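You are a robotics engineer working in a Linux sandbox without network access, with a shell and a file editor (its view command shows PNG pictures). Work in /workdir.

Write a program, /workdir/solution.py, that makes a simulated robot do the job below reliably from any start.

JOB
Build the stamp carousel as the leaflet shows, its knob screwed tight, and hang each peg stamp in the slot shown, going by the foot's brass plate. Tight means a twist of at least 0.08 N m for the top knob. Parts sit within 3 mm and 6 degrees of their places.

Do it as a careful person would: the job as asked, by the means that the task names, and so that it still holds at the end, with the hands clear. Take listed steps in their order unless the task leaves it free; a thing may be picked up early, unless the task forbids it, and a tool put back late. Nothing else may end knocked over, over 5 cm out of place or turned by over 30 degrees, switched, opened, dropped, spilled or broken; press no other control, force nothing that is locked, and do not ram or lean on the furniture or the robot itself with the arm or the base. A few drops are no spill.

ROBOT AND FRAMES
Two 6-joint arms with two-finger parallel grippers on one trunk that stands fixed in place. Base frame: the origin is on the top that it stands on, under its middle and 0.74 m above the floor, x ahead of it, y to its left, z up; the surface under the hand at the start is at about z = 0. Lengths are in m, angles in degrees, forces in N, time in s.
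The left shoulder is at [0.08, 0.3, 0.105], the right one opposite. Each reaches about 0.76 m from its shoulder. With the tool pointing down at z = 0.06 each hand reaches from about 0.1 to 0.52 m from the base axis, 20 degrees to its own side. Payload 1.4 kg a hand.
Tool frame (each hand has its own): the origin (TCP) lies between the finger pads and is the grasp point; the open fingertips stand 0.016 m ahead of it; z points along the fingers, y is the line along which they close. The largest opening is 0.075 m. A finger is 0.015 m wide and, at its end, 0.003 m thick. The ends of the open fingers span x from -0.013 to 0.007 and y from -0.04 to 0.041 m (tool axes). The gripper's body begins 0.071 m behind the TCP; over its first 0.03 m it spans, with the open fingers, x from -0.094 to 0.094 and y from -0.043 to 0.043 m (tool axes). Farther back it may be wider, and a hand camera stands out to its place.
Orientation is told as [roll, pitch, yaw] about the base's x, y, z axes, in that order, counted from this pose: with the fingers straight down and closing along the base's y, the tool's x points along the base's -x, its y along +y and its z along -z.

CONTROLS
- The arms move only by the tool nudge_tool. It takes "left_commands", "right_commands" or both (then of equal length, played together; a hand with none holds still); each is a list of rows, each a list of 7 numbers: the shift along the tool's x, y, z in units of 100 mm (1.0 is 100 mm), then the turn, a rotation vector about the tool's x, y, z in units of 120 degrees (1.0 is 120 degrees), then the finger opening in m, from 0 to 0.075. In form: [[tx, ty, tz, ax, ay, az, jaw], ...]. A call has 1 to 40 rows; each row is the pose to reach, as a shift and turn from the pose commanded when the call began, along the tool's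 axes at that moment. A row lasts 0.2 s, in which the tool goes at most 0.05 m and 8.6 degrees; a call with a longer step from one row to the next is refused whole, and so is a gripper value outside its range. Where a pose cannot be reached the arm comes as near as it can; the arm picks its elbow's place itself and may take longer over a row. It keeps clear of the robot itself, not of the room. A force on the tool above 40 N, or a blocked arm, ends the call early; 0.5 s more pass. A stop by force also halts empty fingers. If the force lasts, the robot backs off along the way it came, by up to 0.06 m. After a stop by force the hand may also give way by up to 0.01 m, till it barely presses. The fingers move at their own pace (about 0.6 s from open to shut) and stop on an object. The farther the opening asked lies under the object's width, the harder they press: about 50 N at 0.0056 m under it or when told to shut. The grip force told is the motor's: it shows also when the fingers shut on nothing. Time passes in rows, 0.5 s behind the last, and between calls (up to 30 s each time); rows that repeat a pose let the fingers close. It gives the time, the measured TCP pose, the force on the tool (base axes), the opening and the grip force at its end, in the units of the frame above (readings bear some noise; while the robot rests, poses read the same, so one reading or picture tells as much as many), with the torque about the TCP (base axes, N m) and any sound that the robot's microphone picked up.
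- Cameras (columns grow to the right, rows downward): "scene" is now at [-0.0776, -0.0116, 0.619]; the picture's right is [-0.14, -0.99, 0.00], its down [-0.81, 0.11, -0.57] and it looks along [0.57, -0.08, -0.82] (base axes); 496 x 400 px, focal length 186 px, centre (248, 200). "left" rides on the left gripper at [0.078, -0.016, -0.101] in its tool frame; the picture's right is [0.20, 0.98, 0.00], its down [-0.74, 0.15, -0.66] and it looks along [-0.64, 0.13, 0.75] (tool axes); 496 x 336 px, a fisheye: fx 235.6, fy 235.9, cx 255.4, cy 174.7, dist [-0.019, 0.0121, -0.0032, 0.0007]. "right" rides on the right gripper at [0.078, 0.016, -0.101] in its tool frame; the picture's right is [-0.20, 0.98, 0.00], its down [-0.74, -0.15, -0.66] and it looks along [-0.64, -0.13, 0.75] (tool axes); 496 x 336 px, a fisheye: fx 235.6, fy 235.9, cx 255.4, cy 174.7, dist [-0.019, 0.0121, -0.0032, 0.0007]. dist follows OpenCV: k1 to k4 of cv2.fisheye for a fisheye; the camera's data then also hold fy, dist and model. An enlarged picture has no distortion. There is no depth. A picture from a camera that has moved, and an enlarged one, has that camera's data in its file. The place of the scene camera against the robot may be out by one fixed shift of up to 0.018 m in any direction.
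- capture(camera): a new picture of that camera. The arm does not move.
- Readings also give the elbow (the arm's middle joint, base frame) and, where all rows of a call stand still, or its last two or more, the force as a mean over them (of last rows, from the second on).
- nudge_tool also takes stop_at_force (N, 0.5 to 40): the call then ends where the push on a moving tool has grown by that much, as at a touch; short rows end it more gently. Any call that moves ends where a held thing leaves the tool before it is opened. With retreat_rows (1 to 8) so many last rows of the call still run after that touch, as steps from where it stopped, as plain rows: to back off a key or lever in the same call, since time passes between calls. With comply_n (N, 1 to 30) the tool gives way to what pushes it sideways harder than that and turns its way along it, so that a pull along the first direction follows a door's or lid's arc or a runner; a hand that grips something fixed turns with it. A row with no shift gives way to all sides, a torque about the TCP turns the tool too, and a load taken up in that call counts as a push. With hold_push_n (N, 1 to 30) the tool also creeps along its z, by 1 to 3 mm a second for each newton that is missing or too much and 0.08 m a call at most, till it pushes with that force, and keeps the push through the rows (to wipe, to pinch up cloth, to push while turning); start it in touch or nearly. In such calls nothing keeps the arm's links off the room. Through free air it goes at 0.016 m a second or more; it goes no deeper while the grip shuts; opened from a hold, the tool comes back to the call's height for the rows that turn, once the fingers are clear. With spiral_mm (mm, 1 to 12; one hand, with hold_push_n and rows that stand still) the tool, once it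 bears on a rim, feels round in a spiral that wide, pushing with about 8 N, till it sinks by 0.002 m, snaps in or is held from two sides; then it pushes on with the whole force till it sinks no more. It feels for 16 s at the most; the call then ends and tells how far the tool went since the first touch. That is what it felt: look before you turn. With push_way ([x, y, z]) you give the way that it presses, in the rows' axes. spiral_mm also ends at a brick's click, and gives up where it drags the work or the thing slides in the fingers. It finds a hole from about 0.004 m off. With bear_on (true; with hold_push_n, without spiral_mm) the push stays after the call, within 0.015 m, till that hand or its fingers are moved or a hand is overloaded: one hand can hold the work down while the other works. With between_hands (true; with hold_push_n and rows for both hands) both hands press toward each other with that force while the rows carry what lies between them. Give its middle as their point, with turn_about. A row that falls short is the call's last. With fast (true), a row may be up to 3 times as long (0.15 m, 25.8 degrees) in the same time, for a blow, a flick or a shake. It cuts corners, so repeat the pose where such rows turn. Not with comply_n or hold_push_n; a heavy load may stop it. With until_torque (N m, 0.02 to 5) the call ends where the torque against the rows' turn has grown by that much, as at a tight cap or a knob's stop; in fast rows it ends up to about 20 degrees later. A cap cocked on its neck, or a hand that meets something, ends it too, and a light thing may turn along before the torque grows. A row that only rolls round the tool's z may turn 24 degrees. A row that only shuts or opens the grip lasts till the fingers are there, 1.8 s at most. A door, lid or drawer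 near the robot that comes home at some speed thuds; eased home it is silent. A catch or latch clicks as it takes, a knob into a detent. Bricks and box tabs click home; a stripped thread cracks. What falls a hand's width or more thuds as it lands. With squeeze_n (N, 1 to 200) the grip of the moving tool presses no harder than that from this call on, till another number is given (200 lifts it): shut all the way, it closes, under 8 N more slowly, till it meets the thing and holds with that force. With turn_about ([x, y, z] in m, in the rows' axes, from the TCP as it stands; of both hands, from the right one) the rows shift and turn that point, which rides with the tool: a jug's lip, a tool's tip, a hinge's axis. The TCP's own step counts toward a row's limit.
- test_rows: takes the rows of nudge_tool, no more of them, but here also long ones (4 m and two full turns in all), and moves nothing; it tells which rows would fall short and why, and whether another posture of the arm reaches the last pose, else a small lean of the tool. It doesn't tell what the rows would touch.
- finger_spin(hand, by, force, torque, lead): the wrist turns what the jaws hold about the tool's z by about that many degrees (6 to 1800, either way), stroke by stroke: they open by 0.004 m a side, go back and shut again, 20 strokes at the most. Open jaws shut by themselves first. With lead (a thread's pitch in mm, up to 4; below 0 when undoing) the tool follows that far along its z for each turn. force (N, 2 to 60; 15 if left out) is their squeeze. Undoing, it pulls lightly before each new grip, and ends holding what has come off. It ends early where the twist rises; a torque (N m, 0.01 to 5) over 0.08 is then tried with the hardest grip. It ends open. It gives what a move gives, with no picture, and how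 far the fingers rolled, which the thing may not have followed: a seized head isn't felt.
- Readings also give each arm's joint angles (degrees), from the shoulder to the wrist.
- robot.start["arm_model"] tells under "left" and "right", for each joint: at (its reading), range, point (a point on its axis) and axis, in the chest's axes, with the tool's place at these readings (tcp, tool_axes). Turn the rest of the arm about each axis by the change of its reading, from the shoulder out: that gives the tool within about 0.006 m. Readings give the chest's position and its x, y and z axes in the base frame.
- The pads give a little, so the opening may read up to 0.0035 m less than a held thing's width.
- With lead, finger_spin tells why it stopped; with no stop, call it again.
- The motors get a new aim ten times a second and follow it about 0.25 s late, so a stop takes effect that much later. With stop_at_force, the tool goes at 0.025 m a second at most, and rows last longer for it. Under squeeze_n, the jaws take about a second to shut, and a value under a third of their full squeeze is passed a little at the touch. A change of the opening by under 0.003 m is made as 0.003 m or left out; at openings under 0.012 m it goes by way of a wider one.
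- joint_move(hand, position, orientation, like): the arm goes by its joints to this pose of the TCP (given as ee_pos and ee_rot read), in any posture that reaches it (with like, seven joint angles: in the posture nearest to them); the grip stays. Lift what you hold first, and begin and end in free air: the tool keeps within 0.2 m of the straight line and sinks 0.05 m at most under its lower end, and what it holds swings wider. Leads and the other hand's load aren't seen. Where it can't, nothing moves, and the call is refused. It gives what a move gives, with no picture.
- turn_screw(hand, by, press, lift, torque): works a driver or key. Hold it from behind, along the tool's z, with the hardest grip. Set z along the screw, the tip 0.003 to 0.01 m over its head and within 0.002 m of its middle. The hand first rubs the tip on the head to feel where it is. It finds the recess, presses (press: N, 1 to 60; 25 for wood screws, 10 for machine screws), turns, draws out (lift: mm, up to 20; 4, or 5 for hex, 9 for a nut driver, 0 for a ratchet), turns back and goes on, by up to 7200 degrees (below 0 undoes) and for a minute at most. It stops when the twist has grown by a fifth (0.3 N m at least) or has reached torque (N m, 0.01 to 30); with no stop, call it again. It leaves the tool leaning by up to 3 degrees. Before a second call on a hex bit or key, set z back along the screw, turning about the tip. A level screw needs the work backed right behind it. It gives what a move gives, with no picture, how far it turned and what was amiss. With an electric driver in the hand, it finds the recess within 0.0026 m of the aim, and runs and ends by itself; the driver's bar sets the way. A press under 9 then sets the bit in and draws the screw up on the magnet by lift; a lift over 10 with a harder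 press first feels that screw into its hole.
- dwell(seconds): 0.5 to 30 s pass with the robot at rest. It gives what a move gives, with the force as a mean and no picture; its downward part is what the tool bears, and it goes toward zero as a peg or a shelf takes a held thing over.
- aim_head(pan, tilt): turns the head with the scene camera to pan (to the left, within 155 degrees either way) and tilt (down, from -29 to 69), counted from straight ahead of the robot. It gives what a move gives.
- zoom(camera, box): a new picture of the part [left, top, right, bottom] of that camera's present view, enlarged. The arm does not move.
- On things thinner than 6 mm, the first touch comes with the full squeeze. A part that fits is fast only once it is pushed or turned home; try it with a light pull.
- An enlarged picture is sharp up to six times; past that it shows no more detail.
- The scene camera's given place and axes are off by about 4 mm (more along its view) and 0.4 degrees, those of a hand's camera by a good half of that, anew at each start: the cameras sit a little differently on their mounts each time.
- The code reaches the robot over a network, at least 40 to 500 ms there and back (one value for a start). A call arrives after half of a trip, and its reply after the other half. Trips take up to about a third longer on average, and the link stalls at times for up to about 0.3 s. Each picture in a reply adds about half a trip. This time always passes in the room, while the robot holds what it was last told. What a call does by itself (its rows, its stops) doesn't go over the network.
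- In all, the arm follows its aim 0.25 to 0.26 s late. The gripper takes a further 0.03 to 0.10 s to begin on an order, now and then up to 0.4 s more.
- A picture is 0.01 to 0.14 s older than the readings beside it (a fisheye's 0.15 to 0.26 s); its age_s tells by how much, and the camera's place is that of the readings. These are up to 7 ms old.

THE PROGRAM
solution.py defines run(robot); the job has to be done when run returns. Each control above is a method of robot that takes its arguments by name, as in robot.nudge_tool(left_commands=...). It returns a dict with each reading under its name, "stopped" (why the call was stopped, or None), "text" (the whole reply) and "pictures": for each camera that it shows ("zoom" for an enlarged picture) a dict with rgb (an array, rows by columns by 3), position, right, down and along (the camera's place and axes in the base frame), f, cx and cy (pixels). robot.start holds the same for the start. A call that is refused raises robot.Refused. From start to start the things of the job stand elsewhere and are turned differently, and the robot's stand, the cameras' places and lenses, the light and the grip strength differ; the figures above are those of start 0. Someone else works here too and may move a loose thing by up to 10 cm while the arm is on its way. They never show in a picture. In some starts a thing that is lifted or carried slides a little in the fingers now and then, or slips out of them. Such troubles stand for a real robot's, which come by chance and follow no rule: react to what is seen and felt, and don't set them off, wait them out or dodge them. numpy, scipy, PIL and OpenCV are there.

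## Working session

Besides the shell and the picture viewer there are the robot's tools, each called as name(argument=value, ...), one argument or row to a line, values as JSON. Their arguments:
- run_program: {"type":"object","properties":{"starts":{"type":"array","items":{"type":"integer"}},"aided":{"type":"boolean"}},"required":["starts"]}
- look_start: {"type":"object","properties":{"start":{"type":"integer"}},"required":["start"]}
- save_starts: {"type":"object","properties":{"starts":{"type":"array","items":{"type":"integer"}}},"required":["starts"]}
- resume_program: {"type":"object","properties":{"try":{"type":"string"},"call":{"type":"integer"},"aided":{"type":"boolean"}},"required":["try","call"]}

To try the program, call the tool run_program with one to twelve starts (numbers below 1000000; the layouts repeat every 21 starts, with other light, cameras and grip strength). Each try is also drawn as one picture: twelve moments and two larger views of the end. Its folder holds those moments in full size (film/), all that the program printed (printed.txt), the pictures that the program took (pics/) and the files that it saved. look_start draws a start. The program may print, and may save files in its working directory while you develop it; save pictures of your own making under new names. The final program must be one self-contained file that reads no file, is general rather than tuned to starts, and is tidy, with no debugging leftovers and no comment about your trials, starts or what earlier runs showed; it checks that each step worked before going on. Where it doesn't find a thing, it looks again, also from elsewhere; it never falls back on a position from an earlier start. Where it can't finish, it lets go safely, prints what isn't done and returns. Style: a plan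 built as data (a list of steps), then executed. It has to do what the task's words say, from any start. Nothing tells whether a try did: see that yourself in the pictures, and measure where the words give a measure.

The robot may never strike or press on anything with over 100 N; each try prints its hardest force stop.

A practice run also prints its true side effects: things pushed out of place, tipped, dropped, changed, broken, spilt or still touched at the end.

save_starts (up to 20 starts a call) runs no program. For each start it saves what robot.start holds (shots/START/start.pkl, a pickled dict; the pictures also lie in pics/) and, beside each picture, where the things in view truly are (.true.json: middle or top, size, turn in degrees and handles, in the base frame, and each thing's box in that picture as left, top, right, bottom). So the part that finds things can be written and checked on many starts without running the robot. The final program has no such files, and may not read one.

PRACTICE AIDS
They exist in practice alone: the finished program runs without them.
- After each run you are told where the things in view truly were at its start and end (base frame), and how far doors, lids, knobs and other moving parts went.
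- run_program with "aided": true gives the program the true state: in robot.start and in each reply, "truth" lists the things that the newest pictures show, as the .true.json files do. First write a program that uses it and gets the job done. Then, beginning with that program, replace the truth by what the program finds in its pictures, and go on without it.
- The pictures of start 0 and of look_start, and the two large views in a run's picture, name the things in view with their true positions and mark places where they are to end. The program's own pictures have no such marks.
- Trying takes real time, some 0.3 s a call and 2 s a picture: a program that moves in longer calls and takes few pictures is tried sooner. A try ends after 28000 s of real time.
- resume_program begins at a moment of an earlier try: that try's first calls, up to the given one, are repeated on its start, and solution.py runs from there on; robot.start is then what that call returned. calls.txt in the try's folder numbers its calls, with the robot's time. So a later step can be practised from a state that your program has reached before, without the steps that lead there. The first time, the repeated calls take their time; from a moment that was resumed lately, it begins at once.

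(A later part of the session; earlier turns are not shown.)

```bash
cd /workdir && cat src/a_geom.py src/b_shapes.py src/c_view.py
```

```text
import numpy as np
import cv2
from scipy.spatial.transform import Rotation

MM = 1e-3
DEG = np.pi / 180
UP = np.array([0.0, 0.0, 1.0])


# ---------------------------------------------------------------- geometry

def vec(*values):
    return np.array(values, float)


def norm(v):
    return float(np.linalg.norm(v))


def unit(v):
    return v / max(norm(v), 1e-12)


def skew(v):
    return np.array([[0, -v[2], v[1]], [v[2], 0, -v[0]], [-v[1], v[0], 0]])


def rot(v):
    """Rotation matrix of a rotation vector."""
    return cv2.Rodrigues(np.asarray(v, float))[0]


def rotvec(R):
    return Rotation.from_matrix(R).as_rotvec()


def rot_x(a):
    c, s = np.cos(a), np.sin(a)
    return np.array([[1, 0, 0], [0, c, -s], [0, s, c]])


def rot_y(a):
    c, s = np.cos(a), np.sin(a)
    return np.array([[c, 0, s], [0, 1, 0], [-s, 0, c]])


def rot_z(a):
    c, s = np.cos(a), np.sin(a)
    return np.array([[c, -s, 0], [s, c, 0], [0, 0, 1]])


def level(angle):
    """Horizontal unit vector at this azimuth."""
    return vec(np.cos(angle), np.sin(angle), 0)


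def azimuth(v):
    return float(np.arctan2(v[1], v[0]))


def wrap(angle, period=2 * np.pi):
    return (angle + period / 2) % period - period / 2


def angle_between(a, b):
    return float(np.arctan2(norm(np.cross(a, b)), a @ b))


def turn_onto(a, b):
    """The least rotation that takes direction a to direction b."""
    return rot(unit(np.cross(a, b)) * angle_between(a, b))


def orthonormal(R):
    u, _, vt = np.linalg.svd(R)
    return u @ vt


class Pose:
    """A rigid placement: x -> R x + p."""

    def __init__(self, p=(0, 0, 0), R=None):
        self.p = np.array(p, float)
        self.R = np.eye(3) if R is None else R

    def __matmul__(self, other):
        return Pose(self.R @ other.p + self.p, self.R @ other.R)

    def __call__(self, points):
        return np.asarray(points) @ self.R.T + self.p

    def inverse(self):
        return Pose(-self.R.T @ self.p, self.R.T)

    def shifted(self, by):
        return Pose(self.p + by, self.R)

    def nudged(self, twist):
        """Shifted by twist[:3] and turned about its own origin by twist[3:], in the parent's axes."""
        return Pose(self.p + twist[:3], rot(twist[3:]) @ self.R)

    def twist_to(self, other):
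        return np.r_[other.p - self.p, rotvec(other.R @ self.R.T)]

    @property
    def axis(self):
        return self.R[:, 2]


# ---------------------------------------------------------------- shapes of the parts (given in mm)

class Piece:
    """One simple solid of a part: convex ('hull'), a flat cut-out ('plate') or a flat patch ('mark')."""

    def __init__(self, kind, material, points, thickness=0.0, facing=1):
        self.kind, self.material, self.facing = kind, material, facing
        self.points = np.array(points, float) * MM
        self.thickness = thickness * MM
        low, high = self.points.min(0), self.points.max(0)
        self.centre = (low + high) / 2
        self.radius = norm(high - low) / 2
        self.half_height = (high[2] - low[2]) / 2


def circle(radius, z, count=48):
    a = np.arange(count) * 2 * np.pi / count
    return np.c_[radius * np.cos(a), radius * np.sin(a), np.full(count, z)]


def square(side, z):
    return np.array([[x * side / 2, y * side / 2, z] for x, y in ((1, 1), (-1, 1), (-1, -1), (1, -1))])


def turned(material, profile, count=48):
    return Piece('hull', material, np.vstack([circle(r, z, count) for r, z in profile]))


def dome(radius, z_from, z_to):
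    return [(radius * np.cos(a), z_from + (z_to - z_from) * np.sin(a)) for a in np.linspace(0, 1.35, 5)]


def slotted_disc(radius, slots, first, width, inner, mouth, z):
    points = []
    half, edge = width / 2, width / 2 + mouth
    rim = np.sqrt(radius ** 2 - edge ** 2)
    slot = np.array([[rim, -edge, z], [rim - mouth, -half, z], [inner, -half, z],
                     [inner, half, z], [rim - mouth, half, z], [rim, edge, z]])
    side = np.arcsin(edge / radius)
    for k in range(slots):
        a = first + k * 2 * np.pi / slots
        points += list(slot @ rot_z(a).T)
        for b in np.linspace(a + side, a + 2 * np.pi / slots - side, 72 // slots)[1:-1]:
            points.append(radius * level(b) + z * UP)
    return points


def foot_shape(d):
    return [turned('foot', [(d['R'], d['z0']), (d['R'], d['h'] - d['c']), (d['R'] - d['c2'], d['h'])], 96),
            Piece('mark', 'brass', [[d['x1'], d['w'], d['h']], [d['x0'], d['w'], d['h']], [d['x0'], -d['w'], d['h']], [d['x1'], -d['w'], d['h']]]),
            Piece('hull', 'steel', np.vstack([square(d['s'], d['h']), square(d['s'], d['z1']), square(d['s2'], d['z2'])])),
            turned('steel', [(d['r'], d['z2']), (d['r'], d['z3'] - 1), (d['r'] - 1, d['z3'])], 24)]


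def ring_shape(material, d):
    return [turned(material, [(d['r'] - d['c'], 0), (d['r'], d['c']), (d['r'], d['h'] - d['c']), (d['r'] - d['c'], d['h'])]),
            Piece('mark', 'hole', circle(d['b'], d['h'])), Piece('mark', 'hole', circle(d['b'], 0), facing=-1)]


def wheel_shape(slots, first, d):
    return [Piece('plate', 'wood', slotted_disc(d['R'], slots, first, d['w'], d['i'], d['m'], d['t']), d['t']),
            turned('hub', [(d['r'], d['t']), (d['r'], d['h'] - 0.5), (d['r'] - 0.5, d['h'])]),
            Piece('mark', 'hole', square(d['s'], d['h'])), Piece('mark', 'hole', square(d['s'], 0), facing=-1)]


def stamp_shape(colour, d):
    return [turned('wood', [(d['R'], d['z0']), (d['R'], d['z1']), (d['R'] * 0.6, d['z2'])]),
            turned('wood', [(d['n'], d['z2']), (d['n'], d['z3'])], 24),
            turned(colour, [(d['r'] - 0.7, d['z3']), (d['r'], d['z3'] + 1)] + dome(d['r'], d['z4'], d['z5']))]


def knob_shape(d):
    return [turned('black', [(d['b'], 0), (d['b'], d['z0'])]),
            turned('black', [(d['r'] - d['c'], d['z0']), (d['r'], d['z0'] + d['c']), (d['r'], d['h'] - d['c']), (d['r'] - d['c'], d['h'])])]


DIM = dict(
    foot=dict(R=56, h=12, z0=1.5, c=2.0, c2=3.0, x0=29.8, x1=46.2, w=19.3, s=8, z1=131.7, s2=5, z2=135.2, r=2.86, z3=146),
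    collar=dict(r=13, h=8, c=0.6, b=6.7), sleeve=dict(r=10.3, h=36, c=0.5, b=6.65),
    lwheel=dict(R=83, w=9.6, i=61.4, m=3.4, t=4, r=11.8, h=18, s=8.6),
    swheel=dict(R=54.5, w=9.6, i=32.9, m=3.4, t=4, r=11.8, h=18, s=8.6),
    lstamp=dict(R=13.8, z0=2.1, z1=13.6, z2=15.5, n=4, z3=33.2, r=9.9, z4=46, z5=53.2),
    sstamp=dict(R=10, z0=1.8, z1=9.3, z2=11.2, n=4, z3=27.7, r=8.6, z4=41, z5=47.2),
    knob=dict(b=8.5, z0=6, r=13.1, c=2.6, h=23.4))
LARGE = ('red', 'orange', 'yellow', 'green', 'teal', 'blue', 'purple', 'pink')
SMALL = ('white', 'black', 'grey', 'brown')
PART_NAMES = ('foot', 'lwheel', 'swheel') + LARGE + ('brown', 'black', 'white', 'grey', 'collar1', 'collar2', 'sleeve1', 'sleeve2', 'knob')
# Number of slots, angle of the first from the square's side, and the radius at which a stamp hangs.
SLOTS = dict(lwheel=(8, np.pi / 8, 66 * MM), swheel=(4, 0.0, 37.6 * MM))


def shape_of(name, D=DIM):
    if name == 'foot': return foot_shape(D['foot'])
    if name.startswith('collar'): return ring_shape('brass', D['collar'])
    if name.startswith('sleeve'): return ring_shape('black', D['sleeve'])
    if name == 'lwheel': return wheel_shape(8, np.pi / 8, D['lwheel'])
    if name == 'swheel': return wheel_shape(4, 0, D['swheel'])
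    if name == 'knob': return knob_shape(D['knob'])
    return stamp_shape(name, D['lstamp' if name in LARGE else 'sstamp'])


def box(x, y, z):
    return Piece('hull', 'robot', [[a, b, c] for a in x for b in y for c in z])


# A finger in the tool's frame: (z, x of its back edge, thickness), and its silhouette in the hand's own camera.
FINGER_SECTIONS = ((16, -7, 2.8), (-12, -31, 7.6), (-36, -55, 17.5), (-54, -94, 27), (-70, -94, 28))
FINGER_RIM = ((5.9, 22.9, -49.6), (5.9, 14.6, -29.6), (5.9, 7.3, -11.6), (5.9, 5.9, -3.6), (5.9, 4.1, 6.4), (5.9, 2.7, 14.4),
              (3.6, 1.5, 18.2), (-2.4, 0, 15.7), (-9.8, 0.7, 13.4), (-16, 0.7, 6.4), (-24.7, 0.7, -5.6), (-33.9, 0.7, -19.6))


def finger_shape(side):
    rings = [[[x, side * y, z] for x in (back, 7) for y in (0, thick)] for z, back, thick in FINGER_SECTIONS]
    return [Piece('hull', 'robot', a + b) for a, b in zip(rings, rings[1:])]


def rim_shape(side):
    return [Piece('rim', 'finger', np.array(FINGER_RIM) * [1, side, 1])]


def palm_shape(side):
    """The gripper's body, its motor and its camera."""
    return [box((-94, 7), (-43, 43), (-92, -62)), box((-96, -14), (-30, 30), (-200, -92)),
            box((-14, 74), (min(0, -16 * side) - 5, max(0, -16 * side) + 5), (-128, -112)),
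            box((72, 104), (-18 * side - 15, -18 * side + 15), (-128, -96))]
# ---------------------------------------------------------------- pictures and outlines

class View:
    """One picture with its lens. `stated` is the camera's pose as the robot reports it."""

    def __init__(self, picture):
        self.rgb = np.asarray(picture['rgb'])
        self.height, self.width = self.rgb.shape[:2]
        axes = np.array([picture['right'], picture['down'], picture['along']], float).T
        self.stated = Pose(picture['position'], orthonormal(axes))
        self.f = vec(picture['f'], picture.get('fy', picture['f']))
        self.dist = picture['dist'] if picture.get('model') == 'fisheye' else None
        self.centre = vec(picture['cx'], picture['cy']) - 0.5
        x, y = (np.maximum(self.centre, vec(self.width, self.height) - self.centre) + 40) / self.f if self.dist is None else (2.6, 2.6)
        self.planes = np.array([unit(vec(*plane)) for plane in ((1, 0, x), (-1, 0, x), (0, 1, y), (0, -1, y))])

    def project(self, X):
        """Pixels of points given in the camera's frame."""
        X = np.asarray(X)
        if self.dist is None:
            return X[..., :2] / np.maximum(X[..., 2:], 1e-3) * self.f + self.centre
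        r = np.maximum(np.hypot(X[..., 0], X[..., 1]), 1e-9)
        t = np.minimum(np.arctan2(r, X[..., 2]), 1.6)
        k, t2 = self.dist, t * t
        bent = t * (1 + t2 * (k[0] + t2 * (k[1] + t2 * (k[2] + t2 * k[3]))))
        return X[..., :2] * (bent / r)[..., None] * self.f + self.centre

    def polygon(self, X):
        """A polygon in the camera's frame as a contour for drawing, in eighths of a pixel."""
        if self.dist is not None:
            rays = X / np.linalg.norm(X, axis=1, keepdims=True)
            X = (rays[:, None] + np.arange(0, 1, 0.125)[:, None] * (np.roll(rays, -1, 0) - rays)[:, None]).reshape(-1, 3)
        return np.round(self.project(X) * 8).astype(np.int32)

    def shows(self, uv, border=2):
        inside = ((uv[..., 0] > border) & (uv[..., 0] < self.width - 1 - border)
                  & (uv[..., 1] > border) & (uv[..., 1] < self.height - 1 - border))
        if self.dist is not None:
            inside &= np.linalg.norm(uv - self.centre, axis=-1) < 250
        return inside


def sample(image, uv):
    """The image's values at these pixels (any leading shape)."""
    flat = uv.reshape(-1, 2).astype(np.float32)
    count = len(flat)
    flat = np.vstack([flat, np.zeros((-count % 256 or 256, 2), np.float32)]).reshape(-1, 256, 2)
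    values = cv2.remap(image, flat, None, cv2.INTER_LINEAR, borderMode=cv2.BORDER_REPLICATE)
    return values.reshape(-1, *image.shape[2:])[:count].reshape(uv.shape[:-1] + image.shape[2:])


def clipped(X, planes):
    """The part of a closed polygon that lies within these planes through the origin."""
    for plane in planes:
        depth = X @ plane
        if len(X) and depth.min() < 0:
            after = np.roll(depth, -1)
            cuts = (depth < 0) != (after < 0)
            crossing = X + (depth / np.where(cuts, depth - after, 1))[:, None] * (np.roll(X, -1, 0) - X)
            X = np.stack([X, crossing], 1)[np.c_[depth >= 0, cuts]]
    return X


class Outline:
    """A piece as the camera sees it: samples along its silhouette, the area that it covers, and its depth along rays."""

    def __init__(self, piece, in_camera, view):
        self.piece, self.pose, self.valid = piece, in_camera, False
        self.distance = norm(in_camera(piece.centre))
        if (view.planes @ in_camera(piece.centre)).min() < -piece.radius:
            return
        start, end = self.silhouette(in_camera.inverse().p)
        areas = [piece.points - share * piece.thickness * UP for share in (0, 0.5, 1)] if piece.thickness else [start]
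        self.faces = [view.polygon(X) for X in (clipped(in_camera(area), view.planes) for area in areas) if len(X) > 2]
        if not self.faces:
            return
        self.low, self.high = np.vstack(self.faces).min(0) / 8, np.vstack(self.faces).max(0) / 8
        self.spread_samples(in_camera(start), in_camera(end), view)
        if piece.kind == 'plate':
            self.free &= ~self.covers(self.uv + 2.5 * self.normal, view)
        self.valid = True

    def silhouette(self, eye):
        """Starts and ends of the edges that bound the piece, clockwise as seen from the eye."""
        piece = self.piece
        if piece.kind == 'hull':
            nearest = piece.centre + np.clip(eye[2] - piece.centre[2], -piece.half_height, piece.half_height) * UP
            ahead = (piece.points - eye) @ turn_onto(UP, nearest - eye)
            flat = (ahead[:, :2] / ahead[:, 2:].clip(1e-4)).astype(np.float32)
            start = piece.points[cv2.convexHull(flat, returnPoints=False)[:, 0]]
            return start, np.roll(start, -1, 0)
        start, end = piece.points.copy(), np.roll(piece.points, -1, 0)
        if piece.kind == 'rim':
            return (start[:-1], end[:-1]) if np.cross(start - eye, end - eye).sum(0) @ (piece.centre - eye) > 0 else (end[:-1], start[:-1])
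        above = eye[2] > piece.points[0, 2] - piece.thickness / 2
        if piece.kind == 'mark' and above != (piece.facing > 0):
            return start[:0], end[:0]
        lower = (np.sum(np.cross(end - start, UP) * (eye - start), 1) > 0) == above
        start[lower, 2] -= piece.thickness
        end[lower, 2] -= piece.thickness
        return (end, start) if above else (start, end)

    def spread_samples(self, start, end, view):
        """Evenly spaced samples on the stretches of these edges that are in view, with their outward normals."""
        d0, d1 = start @ view.planes.T, end @ view.planes.T
        cut = d0 / np.where(d0 == d1, 1e-12, d0 - d1)
        first, last = np.where(d0 < 0, np.where(d1 < 0, 1, cut), 0).max(1), np.where(d1 < 0, np.where(d0 < 0, 0, cut), 1).min(1)
        way = end - start
        a, b = start + first[:, None] * way, start + last[:, None] * way
        length = np.linalg.norm(view.project(b) - view.project(a), axis=1) * (last > first)
        total = np.r_[0, np.cumsum(length)]
        count = int(np.clip(total[-1] / 4, 12, 260 if self.piece.kind == 'plate' else 110))
        at = (np.arange(count) + 0.5) * total[-1] / count
        edge = np.clip(np.searchsorted(total, at) - 1, 0, len(length) - 1)
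        share = (at - total[edge]) / np.maximum(length[edge], 1e-9)
        near, far = share * np.linalg.norm(a[edge], axis=1), (1 - share) * np.linalg.norm(b[edge], axis=1)
        self.X = a[edge] + (near / (near + far))[:, None] * (b - a)[edge]
        self.uv = view.project(self.X)
        tangent = view.project(self.X + 1e-3 * way[edge]) - self.uv
        self.normal = np.c_[tangent[:, 1], -tangent[:, 0]] / np.linalg.norm(tangent, axis=1, keepdims=True).clip(1e-12)
        self.spacing = total[-1] / count
        self.free = view.shows(self.uv, 4) & (total[-1] > 0)

    def covers(self, uv, view, grow=0):
        """Which of these pixels lie within the outline."""
        hit = np.all((uv >= self.low - grow) & (uv <= self.high + grow), axis=1)
        if hit.any():
            mask = self.mask(view, grow)
            ij = np.clip(np.round(uv[hit]).astype(int), 0, [view.width - 1, view.height - 1])
            hit[hit] = mask[ij[:, 1], ij[:, 0]] > 0
        return hit

    def mask(self, view, grow=0):
        mask = np.zeros((view.height, view.width), np.uint8)
        for face in self.faces:
            cv2.fillPoly(mask, [face], 1, shift=3)
        if grow:
            cv2.polylines(mask, self.faces, True, int(grow > 0), int(2 * abs(grow) + 1), shift=3)
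        return mask

    def depth(self, rays):
        """How far along these unit rays the piece lies."""
        centre, axis = self.pose(self.piece.centre), self.pose.axis
        slope = rays @ axis
        if self.piece.radius > 0.04 and self.piece.half_height < 0.01:
            return np.clip((centre @ axis) / np.where(np.abs(slope) < 1e-3, 1e-3, slope),
                           self.distance - self.piece.radius, self.distance + self.piece.radius)
        along = (slope * (rays @ centre) - centre @ axis) / np.maximum(1 - slope ** 2, 1e-3)
        return rays @ centre + slope * np.clip(along, -self.piece.half_height, self.piece.half_height)


def outlines(view, camera, bodies):
    """Outlines of bodies {name: (shape, pose)}, each with `free` telling which samples are in sight."""
    found = []
    to_camera = camera.inverse()
    for name, (shape, pose) in bodies.items():
        for piece in shape:
            outline = Outline(piece, to_camera @ pose, view)
            if outline.valid:
                outline.name = name
                found.append(outline)
    uv = np.vstack([o.uv + 1.5 * o.normal for o in found] or [np.zeros((0, 2))])
    X = np.vstack([o.X for o in found] or [np.zeros((0, 3))])
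    distance = np.linalg.norm(X, axis=1)
    owner = np.concatenate([np.full(len(o.uv), k) for k, o in enumerate(found)] or [[]])
    body = np.array([o.name for o in found])[owner.astype(int)] if found else owner
    is_mark = np.array([o.piece.kind == 'mark' for o in found], bool)[owner.astype(int)]
    material = np.array([o.piece.material for o in found])[owner.astype(int)] if found else owner
    hidden = np.zeros(len(uv), bool)
    for k, other in enumerate(found):
        if other.piece.kind in ('mark', 'rim'):
            continue
        robot = other.piece.material == 'robot'
        hit = other.covers(uv, view, grow=int(1 + 0.002 * view.f[0] / other.distance) if robot else 1) & (owner != k)
        if hit.any():
            slack = np.where(is_mark[hit] & (body[hit] == other.name), 0.012, 0.0)
            nearer = other.depth(X[hit] / distance[hit, None]) < distance[hit] - slack
            hidden[hit] |= nearer | robot | (material[hit] == other.piece.material)
    for k, outline in enumerate(found):
        if outline.piece.kind != 'rim':
            outline.free &= ~hidden[owner == k]
    return found
```

```bash
cd /workdir && cat src/d_match.py src/e_belief.py
```

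```text
# ---------------------------------------------------------------- colours and edges

# Colours as shares of the table's colour in the same camera.
COLOUR = dict(foot=(0.33, 0.54, 0.49), brass=(0.82, 0.64, 0.27), wood=(0.80, 0.58, 0.38), steel=(0.7, 0.7, 0.7),
              hole=(0.1, 0.1, 0.1), black=(0.22, 0.22, 0.23), finger=(0.27, 0.27, 0.27), hub=(0.22, 0.21, 0.21),
              red=(0.87, 0.26, 0.24), orange=(0.99, 0.50, 0.21), yellow=(1.0, 0.80, 0.22), green=(0.27, 0.62, 0.32),
              teal=(0.21, 0.61, 0.60), blue=(0.25, 0.38, 0.75), purple=(0.49, 0.31, 0.68), pink=(0.98, 0.58, 0.69),
              white=(1.13, 1.10, 1.05), grey=(0.6, 0.6, 0.61), brown=(0.44, 0.29, 0.20))
BRIGHTNESS = dict(hole=(0.0, 1.0), black=(0.0, 0.36), hub=(0.0, 0.4), finger=(0.0, 0.42), steel=(0.25, 1.6), white=(0.75, 2.0), grey=(0.36, 0.75),
                  wood=(0.27, 1.1), brown=(0.15, 0.42))
GLOSSY = LARGE + ('brown', 'foot', 'brass')


def likeness(rgb, material):
    """0 to 1: how well these colours (shares of the table's) suit the material, in light or shade."""
    light = rgb.mean(-1)
    r, g, b = COLOUR[material]
    mean = (r + g + b) / 3
    low, high = BRIGHTNESS.get(material, (0.5 * mean, 1.7 * mean))
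    cost = (np.maximum(low - light, 0) ** 2 + np.maximum(light - high, 0) ** 2) / 0.07 ** 2
    if material == 'hole':
        return np.exp(-0.5 * cost)
    scale = 1 / (light + 0.15)
    u, v = (rgb[..., 0] - rgb[..., 1]) * scale, (rgb[..., 2] - rgb[..., 1]) * scale
    tint = vec(r - g, b - g) / mean
    strength = norm(tint)
    if strength < 0.1:
        return np.exp(-0.5 * (cost + (u * u + v * v) / (0.16 if material == 'hub' else 0.07) ** 2))
    along = (u * tint[0] + v * tint[1]) / strength
    across = (u * tint[1] - v * tint[0]) / strength
    due = strength * light * scale
    off = np.maximum(np.maximum((0.35 if material == 'foot' else 0.8) * due - along, along - 1.3 * due), 0)
    return np.exp(-0.5 * (cost + (off ** 2 + across ** 2) / (0.04 + 0.04 * strength) ** 2))


def contrast(a, b):
    """Difference of two colours, in which tint counts more than shading."""
    d = a - b
    grey = d.mean(-1)
    return np.sqrt(grey ** 2 + 2.5 * np.sum((d - grey[..., None]) ** 2, -1))


def edge_merit(inside, outside, material, core=None):
    """0 to 1: how well a pair of colours suits an edge of this material. Gloss hides the colour at a rim, but not at its `core`."""
    step = contrast(inside, outside) / (0.25 + 0.5 * (inside.mean(-1) + outside.mean(-1)))
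    suits = likeness(inside, material) if core is None else np.maximum(likeness(inside, material), 0.7 * likeness(core, material))
    merit = step ** 2 / (step ** 2 + 0.08 ** 2) * (0.03 + 0.97 * suits)
    if material == 'hole':
        return merit * (inside.mean(-1) < outside.mean(-1))
    if material == 'white':
        return merit * np.where(inside.mean(-1) > outside.mean(-1), 1.0, 0.4)
    return merit if material in ('steel', 'grey') else merit * (1 - 0.75 * likeness(outside, material))


def edge_candidates(image, uv, normal, material, reach, depth, keep=3):
    """Offsets along each normal at which an edge of the material may lie, and their merits."""
    steps = np.arange(-reach - 3, reach + 4)
    line = uv[:, None] + steps[:, None] * normal[:, None]
    side = 1.2 * normal[:, None, ::-1] * [1, -1]
    profile = (sample(image, line) + sample(image, line + side) + sample(image, line - side)) / 3
    slope = contrast(profile[:, 2:], profile[:, :-2])[:, 1:-1]
    left, middle, right = slope[:, :-2], slope[:, 1:-1], slope[:, 2:]
    core = sample(image, line[:, 3:-3] - (depth[:, None] * normal)[:, None]) if material in GLOSSY else None
    merit = edge_merit((profile[:, :-6] + profile[:, 1:-5]) / 2, (profile[:, 6:] + profile[:, 5:-1]) / 2, material, core)
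    strongest = cv2.dilate(slope.astype(np.float32), np.ones((1, 9), np.uint8))[:, 1:-1]
    merit *= ((middle >= left) & (middle > right)) * (middle / np.maximum(strongest, 1e-6))
    offset = steps[3:-3] + 0.5 * (right - left) / np.maximum(2 * middle - left - right, 1e-6)
    best = np.argsort(-merit, 1)[:, :keep]
    merit = np.take_along_axis(merit, best, 1)
    return np.where(merit > 0, np.take_along_axis(offset, best, 1), 0.0), merit


# ---------------------------------------------------------------- estimation

class Belief:
    """Named blocks of unknowns with one joint Gaussian."""

    def __init__(self):
        self.x, self.P, self.at = np.zeros(0), np.zeros((0, 0)), {}

    def reset(self, name, sigma, value=0.0):
        """Starts a block anew, independent of all else. `sigma` is a list, or a covariance matrix."""
        sigma = np.asarray(sigma, float)
        if name not in self.at:
            self.at[name] = slice(len(self.x), len(self.x) + len(sigma))
            self.x, self.P = np.pad(self.x, (0, len(sigma))), np.pad(self.P, (0, len(sigma)))
        at = self.at[name]
        self.x[at], self.P[at], self.P[:, at] = value, 0.0, 0.0
        self.P[at, at] = sigma if sigma.ndim == 2 else np.diag(sigma ** 2)

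    def loosened(self, sigmas):
        """The covariance with more doubt in these blocks, given as {name: sigma}."""
        P = self.P.copy()
        for name, sigma in sigmas.items():
            P[self.at[name], self.at[name]] += np.diag(np.asarray(sigma, float) ** 2)
        return P

    def loosen(self, name, sigma):
        self.P = self.loosened({name: sigma})

    def fade(self, name, share, sigma):
        """Keeps only this share of what is known of a block whose lasting spread is `sigma`."""
        at = self.at[name]
        self.x[at] *= share
        self.P[at] *= share
        self.P[:, at] *= share
        self.loosen(name, np.asarray(sigma) * np.sqrt(1 - share ** 2))

    def observe(self, slopes, miss, sigma):
        """Takes in that slopes @ (true - mean) = miss, within sigma."""
        weight = 1 / np.asarray(sigma, float) ** 2
        self.x, self.P = conditioned(self.x, self.P, slopes.T @ (weight[:, None] * slopes), slopes.T @ (weight * miss))


def conditioned(x, P, H, g):
    """Mean and covariance after evidence with information H and pull g, both taken at x."""
    used = np.flatnonzero(np.abs(H).sum(0) > 0)
    if not len(used):
        return x, P
    H = H[np.ix_(used, used)]
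    gain = np.linalg.solve((np.eye(len(used)) + H @ P[np.ix_(used, used)]).T, P[:, used].T).T
    P = P - gain @ H @ P[used]
    return x + gain @ g[used], (P + P.T) / 2


class Tally:
    """How many samples of a body's outline a picture confirms, contradicts and leaves in doubt."""

    def __init__(self, found=0.0, against=0.0, vague=0.0):
        self.found, self.against, self.count = found, against, found + against + vague
        self.share = found / max(self.count, 1e-9)


class Trace:
    """The outline samples of one body in one picture, and how they move with the unknowns."""

    def __init__(self, view, name, pieces, camera, camera_slopes, pose, pose_slopes):
        self.name, self.pieces = name, pieces
        self.uv, self.normal, X = (np.vstack([getattr(o, key)[o.free] for o in pieces]) for key in ('uv', 'normal', 'X'))
        self.material = np.concatenate([[o.piece.material] * o.free.sum() for o in pieces])
        self.weight = np.concatenate([np.full(o.free.sum(), min(1.0, o.spacing / 6)) for o in pieces])
        scale = view.f[0] / np.linalg.norm(X, axis=1)
        self.blur, self.depth = np.maximum(1.0, SHAPE_DOUBT * scale), np.maximum(2.5, 2.2 * MM * scale)
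        lens = np.stack([(view.project(X + 1e-6 * e) - self.uv) / 1e-6 for e in np.eye(3)], -1) @ camera.R.T
        arm = camera(X) - pose.p
        self.flow = np.concatenate([lens, np.cross(arm[:, None], lens)], -1)
        self.J = np.einsum('ni,nij->nj', self.normal, self.flow)
        carried = camera_slopes.copy()
        carried[:3] -= skew(pose.p - camera.p) @ camera_slopes[3:]
        self.A = pose_slopes - carried

    def spread(self, P):
        """Root mean square doubt of the samples' places, in pixels."""
        flow = self.flow.reshape(-1, 6)
        return float(np.sqrt(max(np.mean(np.sum(flow @ (self.A @ P @ self.A.T) * flow, 1)), 0)))

    def search(self, image, reach):
        self.offset, self.merit, self.alien = np.zeros((len(self.uv), 3)), np.zeros((len(self.uv), 3)), np.zeros(len(self.uv), bool)
        inside = sample(image, self.uv - self.depth[:, None] * self.normal)
        for material in set(self.material):
            mine = self.material == material
            self.offset[mine], self.merit[mine] = edge_candidates(image, self.uv[mine], self.normal[mine], material, reach, self.depth[mine])
            self.alien[mine] = likeness(inside[mine], material) < (0 if material == 'steel' else 0.03)

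    def tally(self):
        found = self.support > 0.15
        vague = np.where(self.material == 'steel', 0.15, 0.5)
        return Tally(self.weight @ found, self.weight @ (~found & self.alien), self.weight @ (vague * (~found & ~self.alien)))

    def evidence(self, step, blur):
        """Information and pull on the unknowns from the edges near the outline moved by `step`."""
        miss, blur = self.offset - (self.J @ (self.A @ step))[:, None], np.maximum(self.blur, blur)
        fit = self.merit * np.exp(-0.5 * (miss / blur[:, None]) ** 2)
        self.support = fit.max(1)
        share = fit / (fit.sum(1, keepdims=True) + 0.08)
        weight = share.sum(1)
        target = (share * self.offset).sum(1) / np.maximum(weight, 1e-9)
        weight = weight * self.weight / (0.55 * blur) ** 2
        J = np.c_[self.J, np.ones(len(target))]
        H, g = J.T @ (weight[:, None] * J), J.T @ (weight * target)
        kept = np.linalg.inv(np.eye(7) + H * MODEL_DOUBT ** 2)
        H, g = (kept @ H)[:6, :6], (kept @ g)[:6]
        return self.A.T @ ((H + H.T) / 2) @ self.A, self.A.T @ g


# What a single picture cannot settle about one body: its shift, its turn, and a swelling of its outline in pixels.
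MODEL_DOUBT = vec(0.12 * MM, 0.12 * MM, 0.12 * MM, 0.2 * DEG, 0.2 * DEG, 0.2 * DEG, 0.25)
SHAPE_DOUBT = 0.16 * MM


def coarse_search(image, traces, P):
    """Tries the widest ways in which the outlines may be off. Gives the best step and the doubt that is left."""
    picks = [np.unique(np.linspace(0, len(t.uv) - 1, int(np.clip(t.weight.sum(), 6, 900 / max(len(traces), 6)))).astype(int)) for t in traces]
    flow = np.concatenate([t.flow[k] @ t.A for t, k in zip(traces, picks)])
    uv, normal, material = (np.concatenate([getattr(t, key)[k] for t, k in zip(traces, picks)]) for key in ('uv', 'normal', 'material'))
    used = np.flatnonzero(np.abs(flow).sum((0, 1)) > 0)
    flow, step = flow[:, :, used], np.zeros(len(P))
    for _ in range(5):
        values, vectors = np.linalg.eigh(P[np.ix_(used, used)])
        root = vectors * np.sqrt(np.maximum(values, 0))
        _, size, ways = np.linalg.svd(flow.reshape(-1, len(used)) @ root / np.sqrt(len(uv)), full_matrices=False)
        if size[0] < 2.5:
            break
        pitch = max(2.0, (np.prod(np.maximum(6 * size[:3], 3)) / 2500) ** (1 / 3), 6 * size[0] / 36)
        axes = [np.arange(-int(3 * s / pitch), int(3 * s / pitch) + 1) * pitch / max(s, 1e-9) for s in size[:3]]
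        grid = np.stack(np.meshgrid(*axes), -1).reshape(-1, len(axes))
        grid = grid[np.sum(grid ** 2, 1) < 3.2 ** 2]
        modes = root @ ways[:len(axes)].T
        places = uv + flow @ step[used] + np.einsum('nik,hk->hni', flow @ modes, grid)
        score = -0.25 * np.sum(grid ** 2, 1)
        for kind in set(material):
            mine = material == kind
            across = max(2.0, 0.7 * pitch) * normal[mine]
            merit = edge_merit(sample(image, places[:, mine] - across), sample(image, places[:, mine] + across), kind)
            score += merit.sum(1) * (0.4 if kind in ('steel', 'grey', 'hole') else 1.0)
        reading = np.zeros((len(axes), len(P)))
        reading[:, used] = np.linalg.pinv(root).T.dot(ways[:len(axes)].T).T
        step = step + P @ reading.T @ grid[score.argmax()]
        P = conditioned(step, P, reading.T @ (((size[:3] / (0.6 * pitch)) ** 2)[:, None] * reading), np.zeros(len(P)))[1]
    return step, P


def fit_picture(x0, P0, view, image, camera_of, bodies_of, measured, aligned=False):
    """Fits the outlines of the `measured` bodies to a picture; `aligned` ones need no wide search.

    camera_of(x) gives the camera's pose and slopes; bodies_of(x) gives {name: (shape, pose, slopes)}.
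    Returns the new mean and covariance, and a tally for each body in sight.
    """
    def traces_at(x):
        camera, camera_slopes = camera_of(x)
        bodies = bodies_of(x)
        seen = outlines(view, camera, {name: body[:2] for name, body in bodies.items()})
        traces = []
        for name in measured:
            pieces = [o for o in seen if o.name == name and o.free.any()]
            if sum(o.free.sum() for o in pieces) >= 8:
                traces.append(Trace(view, name, pieces, camera, camera_slopes, *bodies[name][1:]))
        return traces

    x, P, doubt = x0, P0, P0
    traces = traces_at(x)
    if not aligned and any(t.spread(P) > 2.5 for t in traces):
        step, doubt = coarse_search(image, traces, P)
        x = x + step
        traces = traces_at(x)
    for widest, blurs in ((14, (1.0, 0.7, 0.5, 0.35, 0.25)), (5, (0.5, 0.35, 0.25)), (3, (0.3, 0.0, 0.0)))[aligned:]:
        if not traces:
            return x0, P0, {}
        reach = [int(min(3 * t.spread(doubt) + 2, widest - 1) + np.median(t.blur) ** 1.5) for t in traces]
        for trace, r in zip(traces, reach):
            trace.search(image, r)
        found = x
        for share in blurs:
            parts = [t.evidence(found - x, 0.6 * r * share) for t, r in zip(traces, reach)]
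            H, g = sum(p[0] for p in parts), sum(p[1] for p in parts)
            found, P = conditioned(x0, P0, H, g + H @ (x - x0))
        x, last = found, traces
        if widest > 3:
            traces = traces_at(x)
    return x, P, {t.name: t.tally() for t in last}
```

```bash
cd /workdir && cat src/f_arm.py src/g_world.py
```

```text
# ---------------------------------------------------------------- the arms

DOWN = np.diag([-1.0, 1.0, -1.0])
WRIST_TO_TOOL = np.array([[0, 0, 1.0], [0, 1, 0], [-1, 0, 0]])
JOINT_LOW, JOINT_HIGH = vec(-148, -88, 2, -88, 2, -118) * DEG, vec(173, 118, 175, 88, 178, 118) * DEG
UPPER_ARM, FOREARM, WRIST, TOOL = 0.264, vec(0.245, 0, 0.06), 0.074, vec(0.1664, 0, -0.044)
BACKLASH = 0.08 * DEG
PLAY = vec(0.55 * MM, 0.55 * MM, 0.55 * MM, 0.16 * DEG, 0.16 * DEG, 0.16 * DEG)
OPEN = 0.075


def tool_axes(yaw, tilt):
    """Fingers pointing down, leaning by `tilt` toward `yaw`, and closing level."""
    return rot_z(yaw) @ rot_y(-tilt) @ DOWN


def joint_margin(q):
    return -np.pi if q is None else float(min((q - JOINT_LOW).min(), (JOINT_HIGH - q).min()))


def carried(parent, rest, x=None, at=None):
    """Pose and slopes of a thing that sits at `rest` on a parent (pose, slopes), off by the unknowns x[at]."""
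    pose = parent[0] @ (rest if at is None else rest.nudged(x[at]))
    slopes = parent[1].copy()
    slopes[:3] -= skew(pose.p - parent[0].p) @ slopes[3:]
    if at is not None:
        slopes[:3, at.start:at.start + 3] += parent[0].R
        slopes[3:, at.start + 3:at.stop] += parent[0].R
    return pose, slopes


class Arm:
    """An arm's kinematics, its last readings, and how its true pose differs from them."""

    def __init__(self, name, belief, start):
        self.name, self.belief = name, belief
        self.side = 1 if name == 'left' else -1
        self.shoulder = vec(0.06, 0.3 * self.side, 0.105)
        belief.reset(name, [5 * MM, 5 * MM, 3 * MM] + list(vec(0.6, 0.8, 0.8, 1.8, 1.5, 3.0) * DEG))
        belief.reset(name + ' play', PLAY)
        belief.reset(name + ' eye', [2.2 * MM] * 3 + [0.25 * DEG] * 3)
        self.lag, self.base_angle = 0.0, 0.0
        self.read(start)
        self.mount = self.reading.inverse() @ View(start['pictures'][name]).stated
        self.shapes = dict(palm=palm_shape(self.side), finger={s: finger_shape(s) for s in (1, -1)}, rim={s: rim_shape(s) for s in (1, -1)})

    def chain(self, q):
        """The tool's pose, and a point and the axis of each joint."""
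        s = -self.side
        R = rot_z(s * q[0])
        points, axes = [self.shoulder, self.shoulder + 0.02 * R[:, 0]], [s * UP] + [R[:, 1]] * 3
        for angle, link in ((q[1], UPPER_ARM * UP), (q[2] - np.pi / 2, FOREARM), (q[3], vec(WRIST, 0, 0))):
            R = R @ rot_y(angle)
            points.append(points[-1] + R @ link)
        axes.append(-s * R[:, 2])
        R = R @ rot_z(-s * (q[4] - np.pi / 2))
        axes.append(s * R[:, 0])
        R = R @ rot_x(s * q[5])
        return Pose(points[-1] + R @ TOOL, R @ WRIST_TO_TOOL), np.array(points + points[-1:]), np.array(axes)

    def solve(self, pose):
        """The joint angles of a tool pose, or None where it is too far."""
        s = -self.side
        M = pose.R @ WRIST_TO_TOOL.T
        wrist = pose.p - M @ TOOL - self.shoulder
        heading = azimuth(wrist)
        M = rot_z(-heading) @ M
        pitch = np.arctan2(-M[2, 0], M[0, 0])
        r, z = np.hypot(wrist[0], wrist[1]) - 0.02 - WRIST * np.cos(pitch), wrist[2] + WRIST * np.sin(pitch)
        a, b, d = UPPER_ARM, norm(FOREARM), np.hypot(r, z)
        if not 0.03 < d < a + b - 0.002:
            return None
        lean = np.arctan2(r, z) - np.arccos((a * a + d * d - b * b) / (2 * a * d))
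        elbow = np.pi - np.arccos((a * a + b * b - d * d) / (2 * a * b)) + np.arctan2(FOREARM[2], FOREARM[0])
        return vec(s * heading, lean, elbow, pitch - lean - elbow + np.pi / 2,
                   np.pi / 2 - s * np.arcsin(np.clip(M[1, 0], -1, 1)), s * np.arctan2(-M[1, 2], M[1, 1]))

    def read(self, reply):
        R = Rotation.from_euler('xyz', reply[self.name + '_ee_rot'], degrees=True).as_matrix() @ DOWN
        self.reading = Pose(reply[self.name + '_ee_pos'], R)
        self.joints = self.solve(self.reading)
        if self.joints is None:
            self.joints = np.delete(reply[self.name + '_joint angles'], 2) * DEG
        self.opening = reply[self.name + '_grip_width']
        self.pass_through(self.joints)

    def pass_through(self, q):
        """Follows the base joint's backlash."""
        if abs(q[0] - self.base_angle) > BACKLASH:
            self.lag = float(np.clip(self.lag - (q[0] - self.base_angle), -BACKLASH, BACKLASH))
            self.base_angle = q[0]

    def errors(self, x):
        own = x[self.belief.at[self.name]]
        return own[:3], own[3:] + vec(self.lag, 0, 0, 0, 0, 0), x[self.belief.at[self.name + ' play']]

    def tool(self, x):
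        """The tool's true pose and its slopes."""
        shift, offsets, play = self.errors(x)
        pose, points, axes = self.chain(self.joints + offsets)
        slopes, first = np.zeros((6, len(x))), self.belief.at[self.name].start
        slopes[:3, first:first + 3] = np.eye(3)
        slopes[:, first + 3:first + 9] = np.c_[np.cross(axes, pose.p - points), axes].T
        slopes[:, self.belief.at[self.name + ' play']] = np.eye(6)
        return pose.shifted(shift).nudged(play), slopes

    @property
    def pose(self):
        return self.tool(self.belief.x)[0]

    def joints_for(self, pose):
        """The joint readings at which the tool truly has this pose, or None."""
        shift, offsets, play = self.errors(self.belief.x)
        q = self.solve(pose.nudged(-play).shifted(-shift))
        return None if q is None else q - offsets

    def pose_at(self, q):
        shift, offsets, play = self.errors(self.belief.x)
        return self.chain(q + offsets)[0].shifted(shift).nudged(play)

    def bodies(self, tool, own_camera):
        """The hand as a camera sees it."""
        bodies = {f'{self.name} palm': (self.shapes['palm'][:1 if own_camera else None], *tool)}
        for s in (1, -1):
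            finger = carried(tool, Pose([0, s * self.opening / 2, 0]))
            bodies[f'{self.name} finger {s}'] = (self.shapes['finger'][s], *finger)
            if own_camera:
                bodies[f'rim {s}'] = (self.shapes['rim'][s], *finger)
        return bodies
# ---------------------------------------------------------------- what the robot believes

SCENE_DOUBT = [10 * MM] * 3 + [0.4 * DEG] * 3


class Part:
    """A part rests on its parent: the table (None), another part, or the arm that holds it."""

    def __init__(self, name):
        self.name, self.shape = name, shape_of(name)
        self.parent, self.rest = None, None
        self.keyed = name in ('foot', 'lwheel', 'swheel')

    @property
    def known(self):
        return self.rest is not None

    @property
    def loose(self):
        return self.known and self.parent is None

    @property
    def slack(self):
        """How far a touch may move the part on its parent."""
        if self.parent is None:
            return table_doubt(self, self.rest, 2 * MM, 2 * DEG)
        if isinstance(self.parent, Arm):
            return [3 * MM, 0.3 * MM, 3 * MM, 2 * DEG, 7 * DEG, 2 * DEG]
        return [1 * MM, 1 * MM, 0.5 * MM, 1 * DEG, 1 * DEG, 2 * DEG * self.keyed]


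class Sighting:
    """A picture, made ready for fitting."""

    def __init__(self, camera, view, white):
        self.camera, self.view = camera, view
        self.image = cv2.GaussianBlur((view.rgb / white).astype(np.float32), (0, 0), 0.6)


def table_colour(view):
    """The table's colour in a picture: the lighter of the untinted pixels where the table should be."""
    grid = np.stack(np.meshgrid(np.arange(0.12, 0.52, 0.004), np.arange(-0.3, 0.3, 0.004), [0.0]), -1).reshape(-1, 3)
    X = view.stated.inverse()(grid)
    uv = view.project(X)
    colours = sample(view.rgb.astype(np.float32), uv[view.shows(uv) & (X[:, 2] > 0)])
    tint = colours / colours.mean(1, keepdims=True).clip(1)
    colours = colours[np.linalg.norm(tint - np.median(tint, 0), axis=1) < 0.1]
    light = colours.mean(1)
    return np.median(colours[(light >= np.percentile(light, 45)) & (light <= np.percentile(light, 90))], 0)


class World:
    """The robot's controls and cameras, and one joint estimate of cameras, arms and parts."""

    def __init__(self, robot):
        self.robot, self.belief = robot, Belief()
        self.belief.reset('scene', SCENE_DOUBT)
        self.arms = {name: Arm(name, self.belief, robot.start) for name in ('left', 'right')}
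        self.parts = {name: Part(name) for name in PART_NAMES}
        for name in PART_NAMES:
            self.belief.reset(name, np.zeros(6))
        self.foot = self.parts['foot']
        self.white, self.full_view, self.fence = {}, {}, fence_around([(0.5, 0.3), (0.5, -0.3)])

    def call(self, control, **arguments):
        reply = getattr(self.robot, control)(**arguments)
        if 'left_ee_pos' in reply:
            for arm in self.arms.values():
                arm.read(reply)
        return reply

    # -- poses

    def frames(self, x):
        """Pose and slopes of the table (None), both tools and every known part."""
        frames = {None: (Pose(), np.zeros((6, len(x))))}
        frames.update({arm: arm.tool(x) for arm in self.arms.values()})
        for part in self.parts.values():
            if part.known:
                frames[part] = carried(frames[part.parent], part.rest, x, self.belief.at[part.name])
        return frames

    def pose(self, thing):
        return self.frames(self.belief.x)[thing][0]

    def local(self, part):
        """A part's pose on its parent."""
        return part.rest.nudged(self.belief.x[self.belief.at[part.name]])

    def put(self, part, parent, rest, sigma):
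        part.parent, part.rest = parent, rest
        self.belief.reset(part.name, sigma)

    def doubt_between(self, a, b):
        """Standard deviation of part a's place against part b's, in the worst direction."""
        frames = self.frames(self.belief.x)
        A = frames[a][1][:3] - carried(frames[b], frames[b][0].inverse() @ frames[a][0])[1][:3]
        return float(np.sqrt(np.linalg.eigvalsh(A @ self.belief.P @ A.T).max()))

    def camera(self, name, view, x):
        if name == 'scene':
            return carried((Pose(), np.zeros((6, len(x)))), view.stated, x, self.belief.at['scene'])
        arm = self.arms[name]
        return carried(arm.tool(x), Pose(arm.mount.p, arm.reading.R.T @ view.stated.R), x, self.belief.at[name + ' eye'])

    def bodies(self, camera, x):
        frames = self.frames(x)
        bodies = {part.name: (part.shape, *frames[part]) for part in self.parts.values() if part.known}
        for arm in self.arms.values():
            bodies.update(arm.bodies(frames[arm], own_camera=arm.name == camera))
        return bodies

    # -- pictures

    def sighting(self, camera, view):
        if camera not in self.white:
            self.white[camera] = table_colour(view)
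        return Sighting(camera, view, self.white[camera])

    def capture(self, camera):
        self.full_view[camera] = View(self.call('capture', camera=camera)['pictures'][camera])
        return self.sighting(camera, self.full_view[camera])

    def zoom(self, camera, point, width):
        """An enlarged picture that shows about this width around a point."""
        view = self.full_view[camera]
        if camera == 'scene':
            place = self.camera(camera, view, self.belief.x)[0]
        else:
            arm = self.arms[camera]
            place = arm.pose @ arm.mount.nudged(self.belief.x[self.belief.at[camera + ' eye']])
        X = place.inverse()(point)
        half = np.clip(width * view.f[0] / norm(X), 83, 300) / 2 * vec(1, view.height / view.width if camera == 'scene' else 1)
        centre = np.clip(view.project(X), half, vec(view.width, view.height) - half)
        reply = self.call('zoom', camera=camera, box=[float(v) for v in np.r_[centre - half, centre + half]])
        return self.sighting(camera, View(reply['pictures']['zoom']))

    def panorama(self):
        """The whole work area in six enlarged pictures of the scene camera, joined."""
        view = self.full_view['scene']
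        size = vec(view.width, view.height) * view.f[0] / 1080
        corner = view.project(view.stated.inverse()(vec(0.29, 0, 0))) - size * [1.5, 1]
        tiles = [[self.call('zoom', camera='scene', box=[float(v) for v in np.r_[corner + size * [i, j], corner + size * [i + 1, j + 1]]])
                  ['pictures']['zoom'] for i in range(3)] for j in range(2)]
        joined = np.vstack([np.hstack([tile['rgb'] for tile in row]) for row in tiles])
        return self.sighting('scene', View(dict(tiles[0][0], rgb=joined)))

    def fit(self, sighting, names, P=None, aligned=False):
        return fit_picture(self.belief.x, self.belief.P if P is None else P, sighting.view, sighting.image,
                           lambda x: self.camera(sighting.camera, sighting.view, x), lambda x: self.bodies(sighting.camera, x),
                           names, aligned)

    def measure(self, sighting, names=None, aligned=False):
        """Learns from a picture. Returns {name: True or False} for the bodies that it confirms or refutes."""
        names = [p.name for p in self.parts.values() if p.known] if names is None else names
        x, P, tallies = self.fit(sighting, names, aligned=aligned)
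        poor = [name for name, tally in tallies.items() if tally.share < 0.6]
        if poor:
            good, nudged = [name for name in tallies if name not in poor], {}
            for name in poor:
                if name in self.parts and tallies[name].count > 10:
                    slack = {name: self.parts[name].slack}
                    tally = self.fit(sighting, good + [name], self.belief.loosened({**nudged, **slack}), aligned)[2].get(name, Tally())
                    if tally.share > max(0.7, tallies[name].share + 0.15) and tally.found > 10:
                        good, nudged, tallies[name] = good + [name], {**nudged, **slack}, tally
            x, P, _ = self.fit(sighting, [name for name in tallies if tallies[name].share > 0.5], self.belief.loosened(nudged), aligned)
        self.belief.x, self.belief.P = x, P
        self.tallies = tallies
        return {name: tally.share > 0.5 for name, tally in tallies.items()
                if tally.share > 0.5 and tally.found > 5 or tally.share < 0.35 and tally.against > max(6, 0.45 * tally.count)}
```

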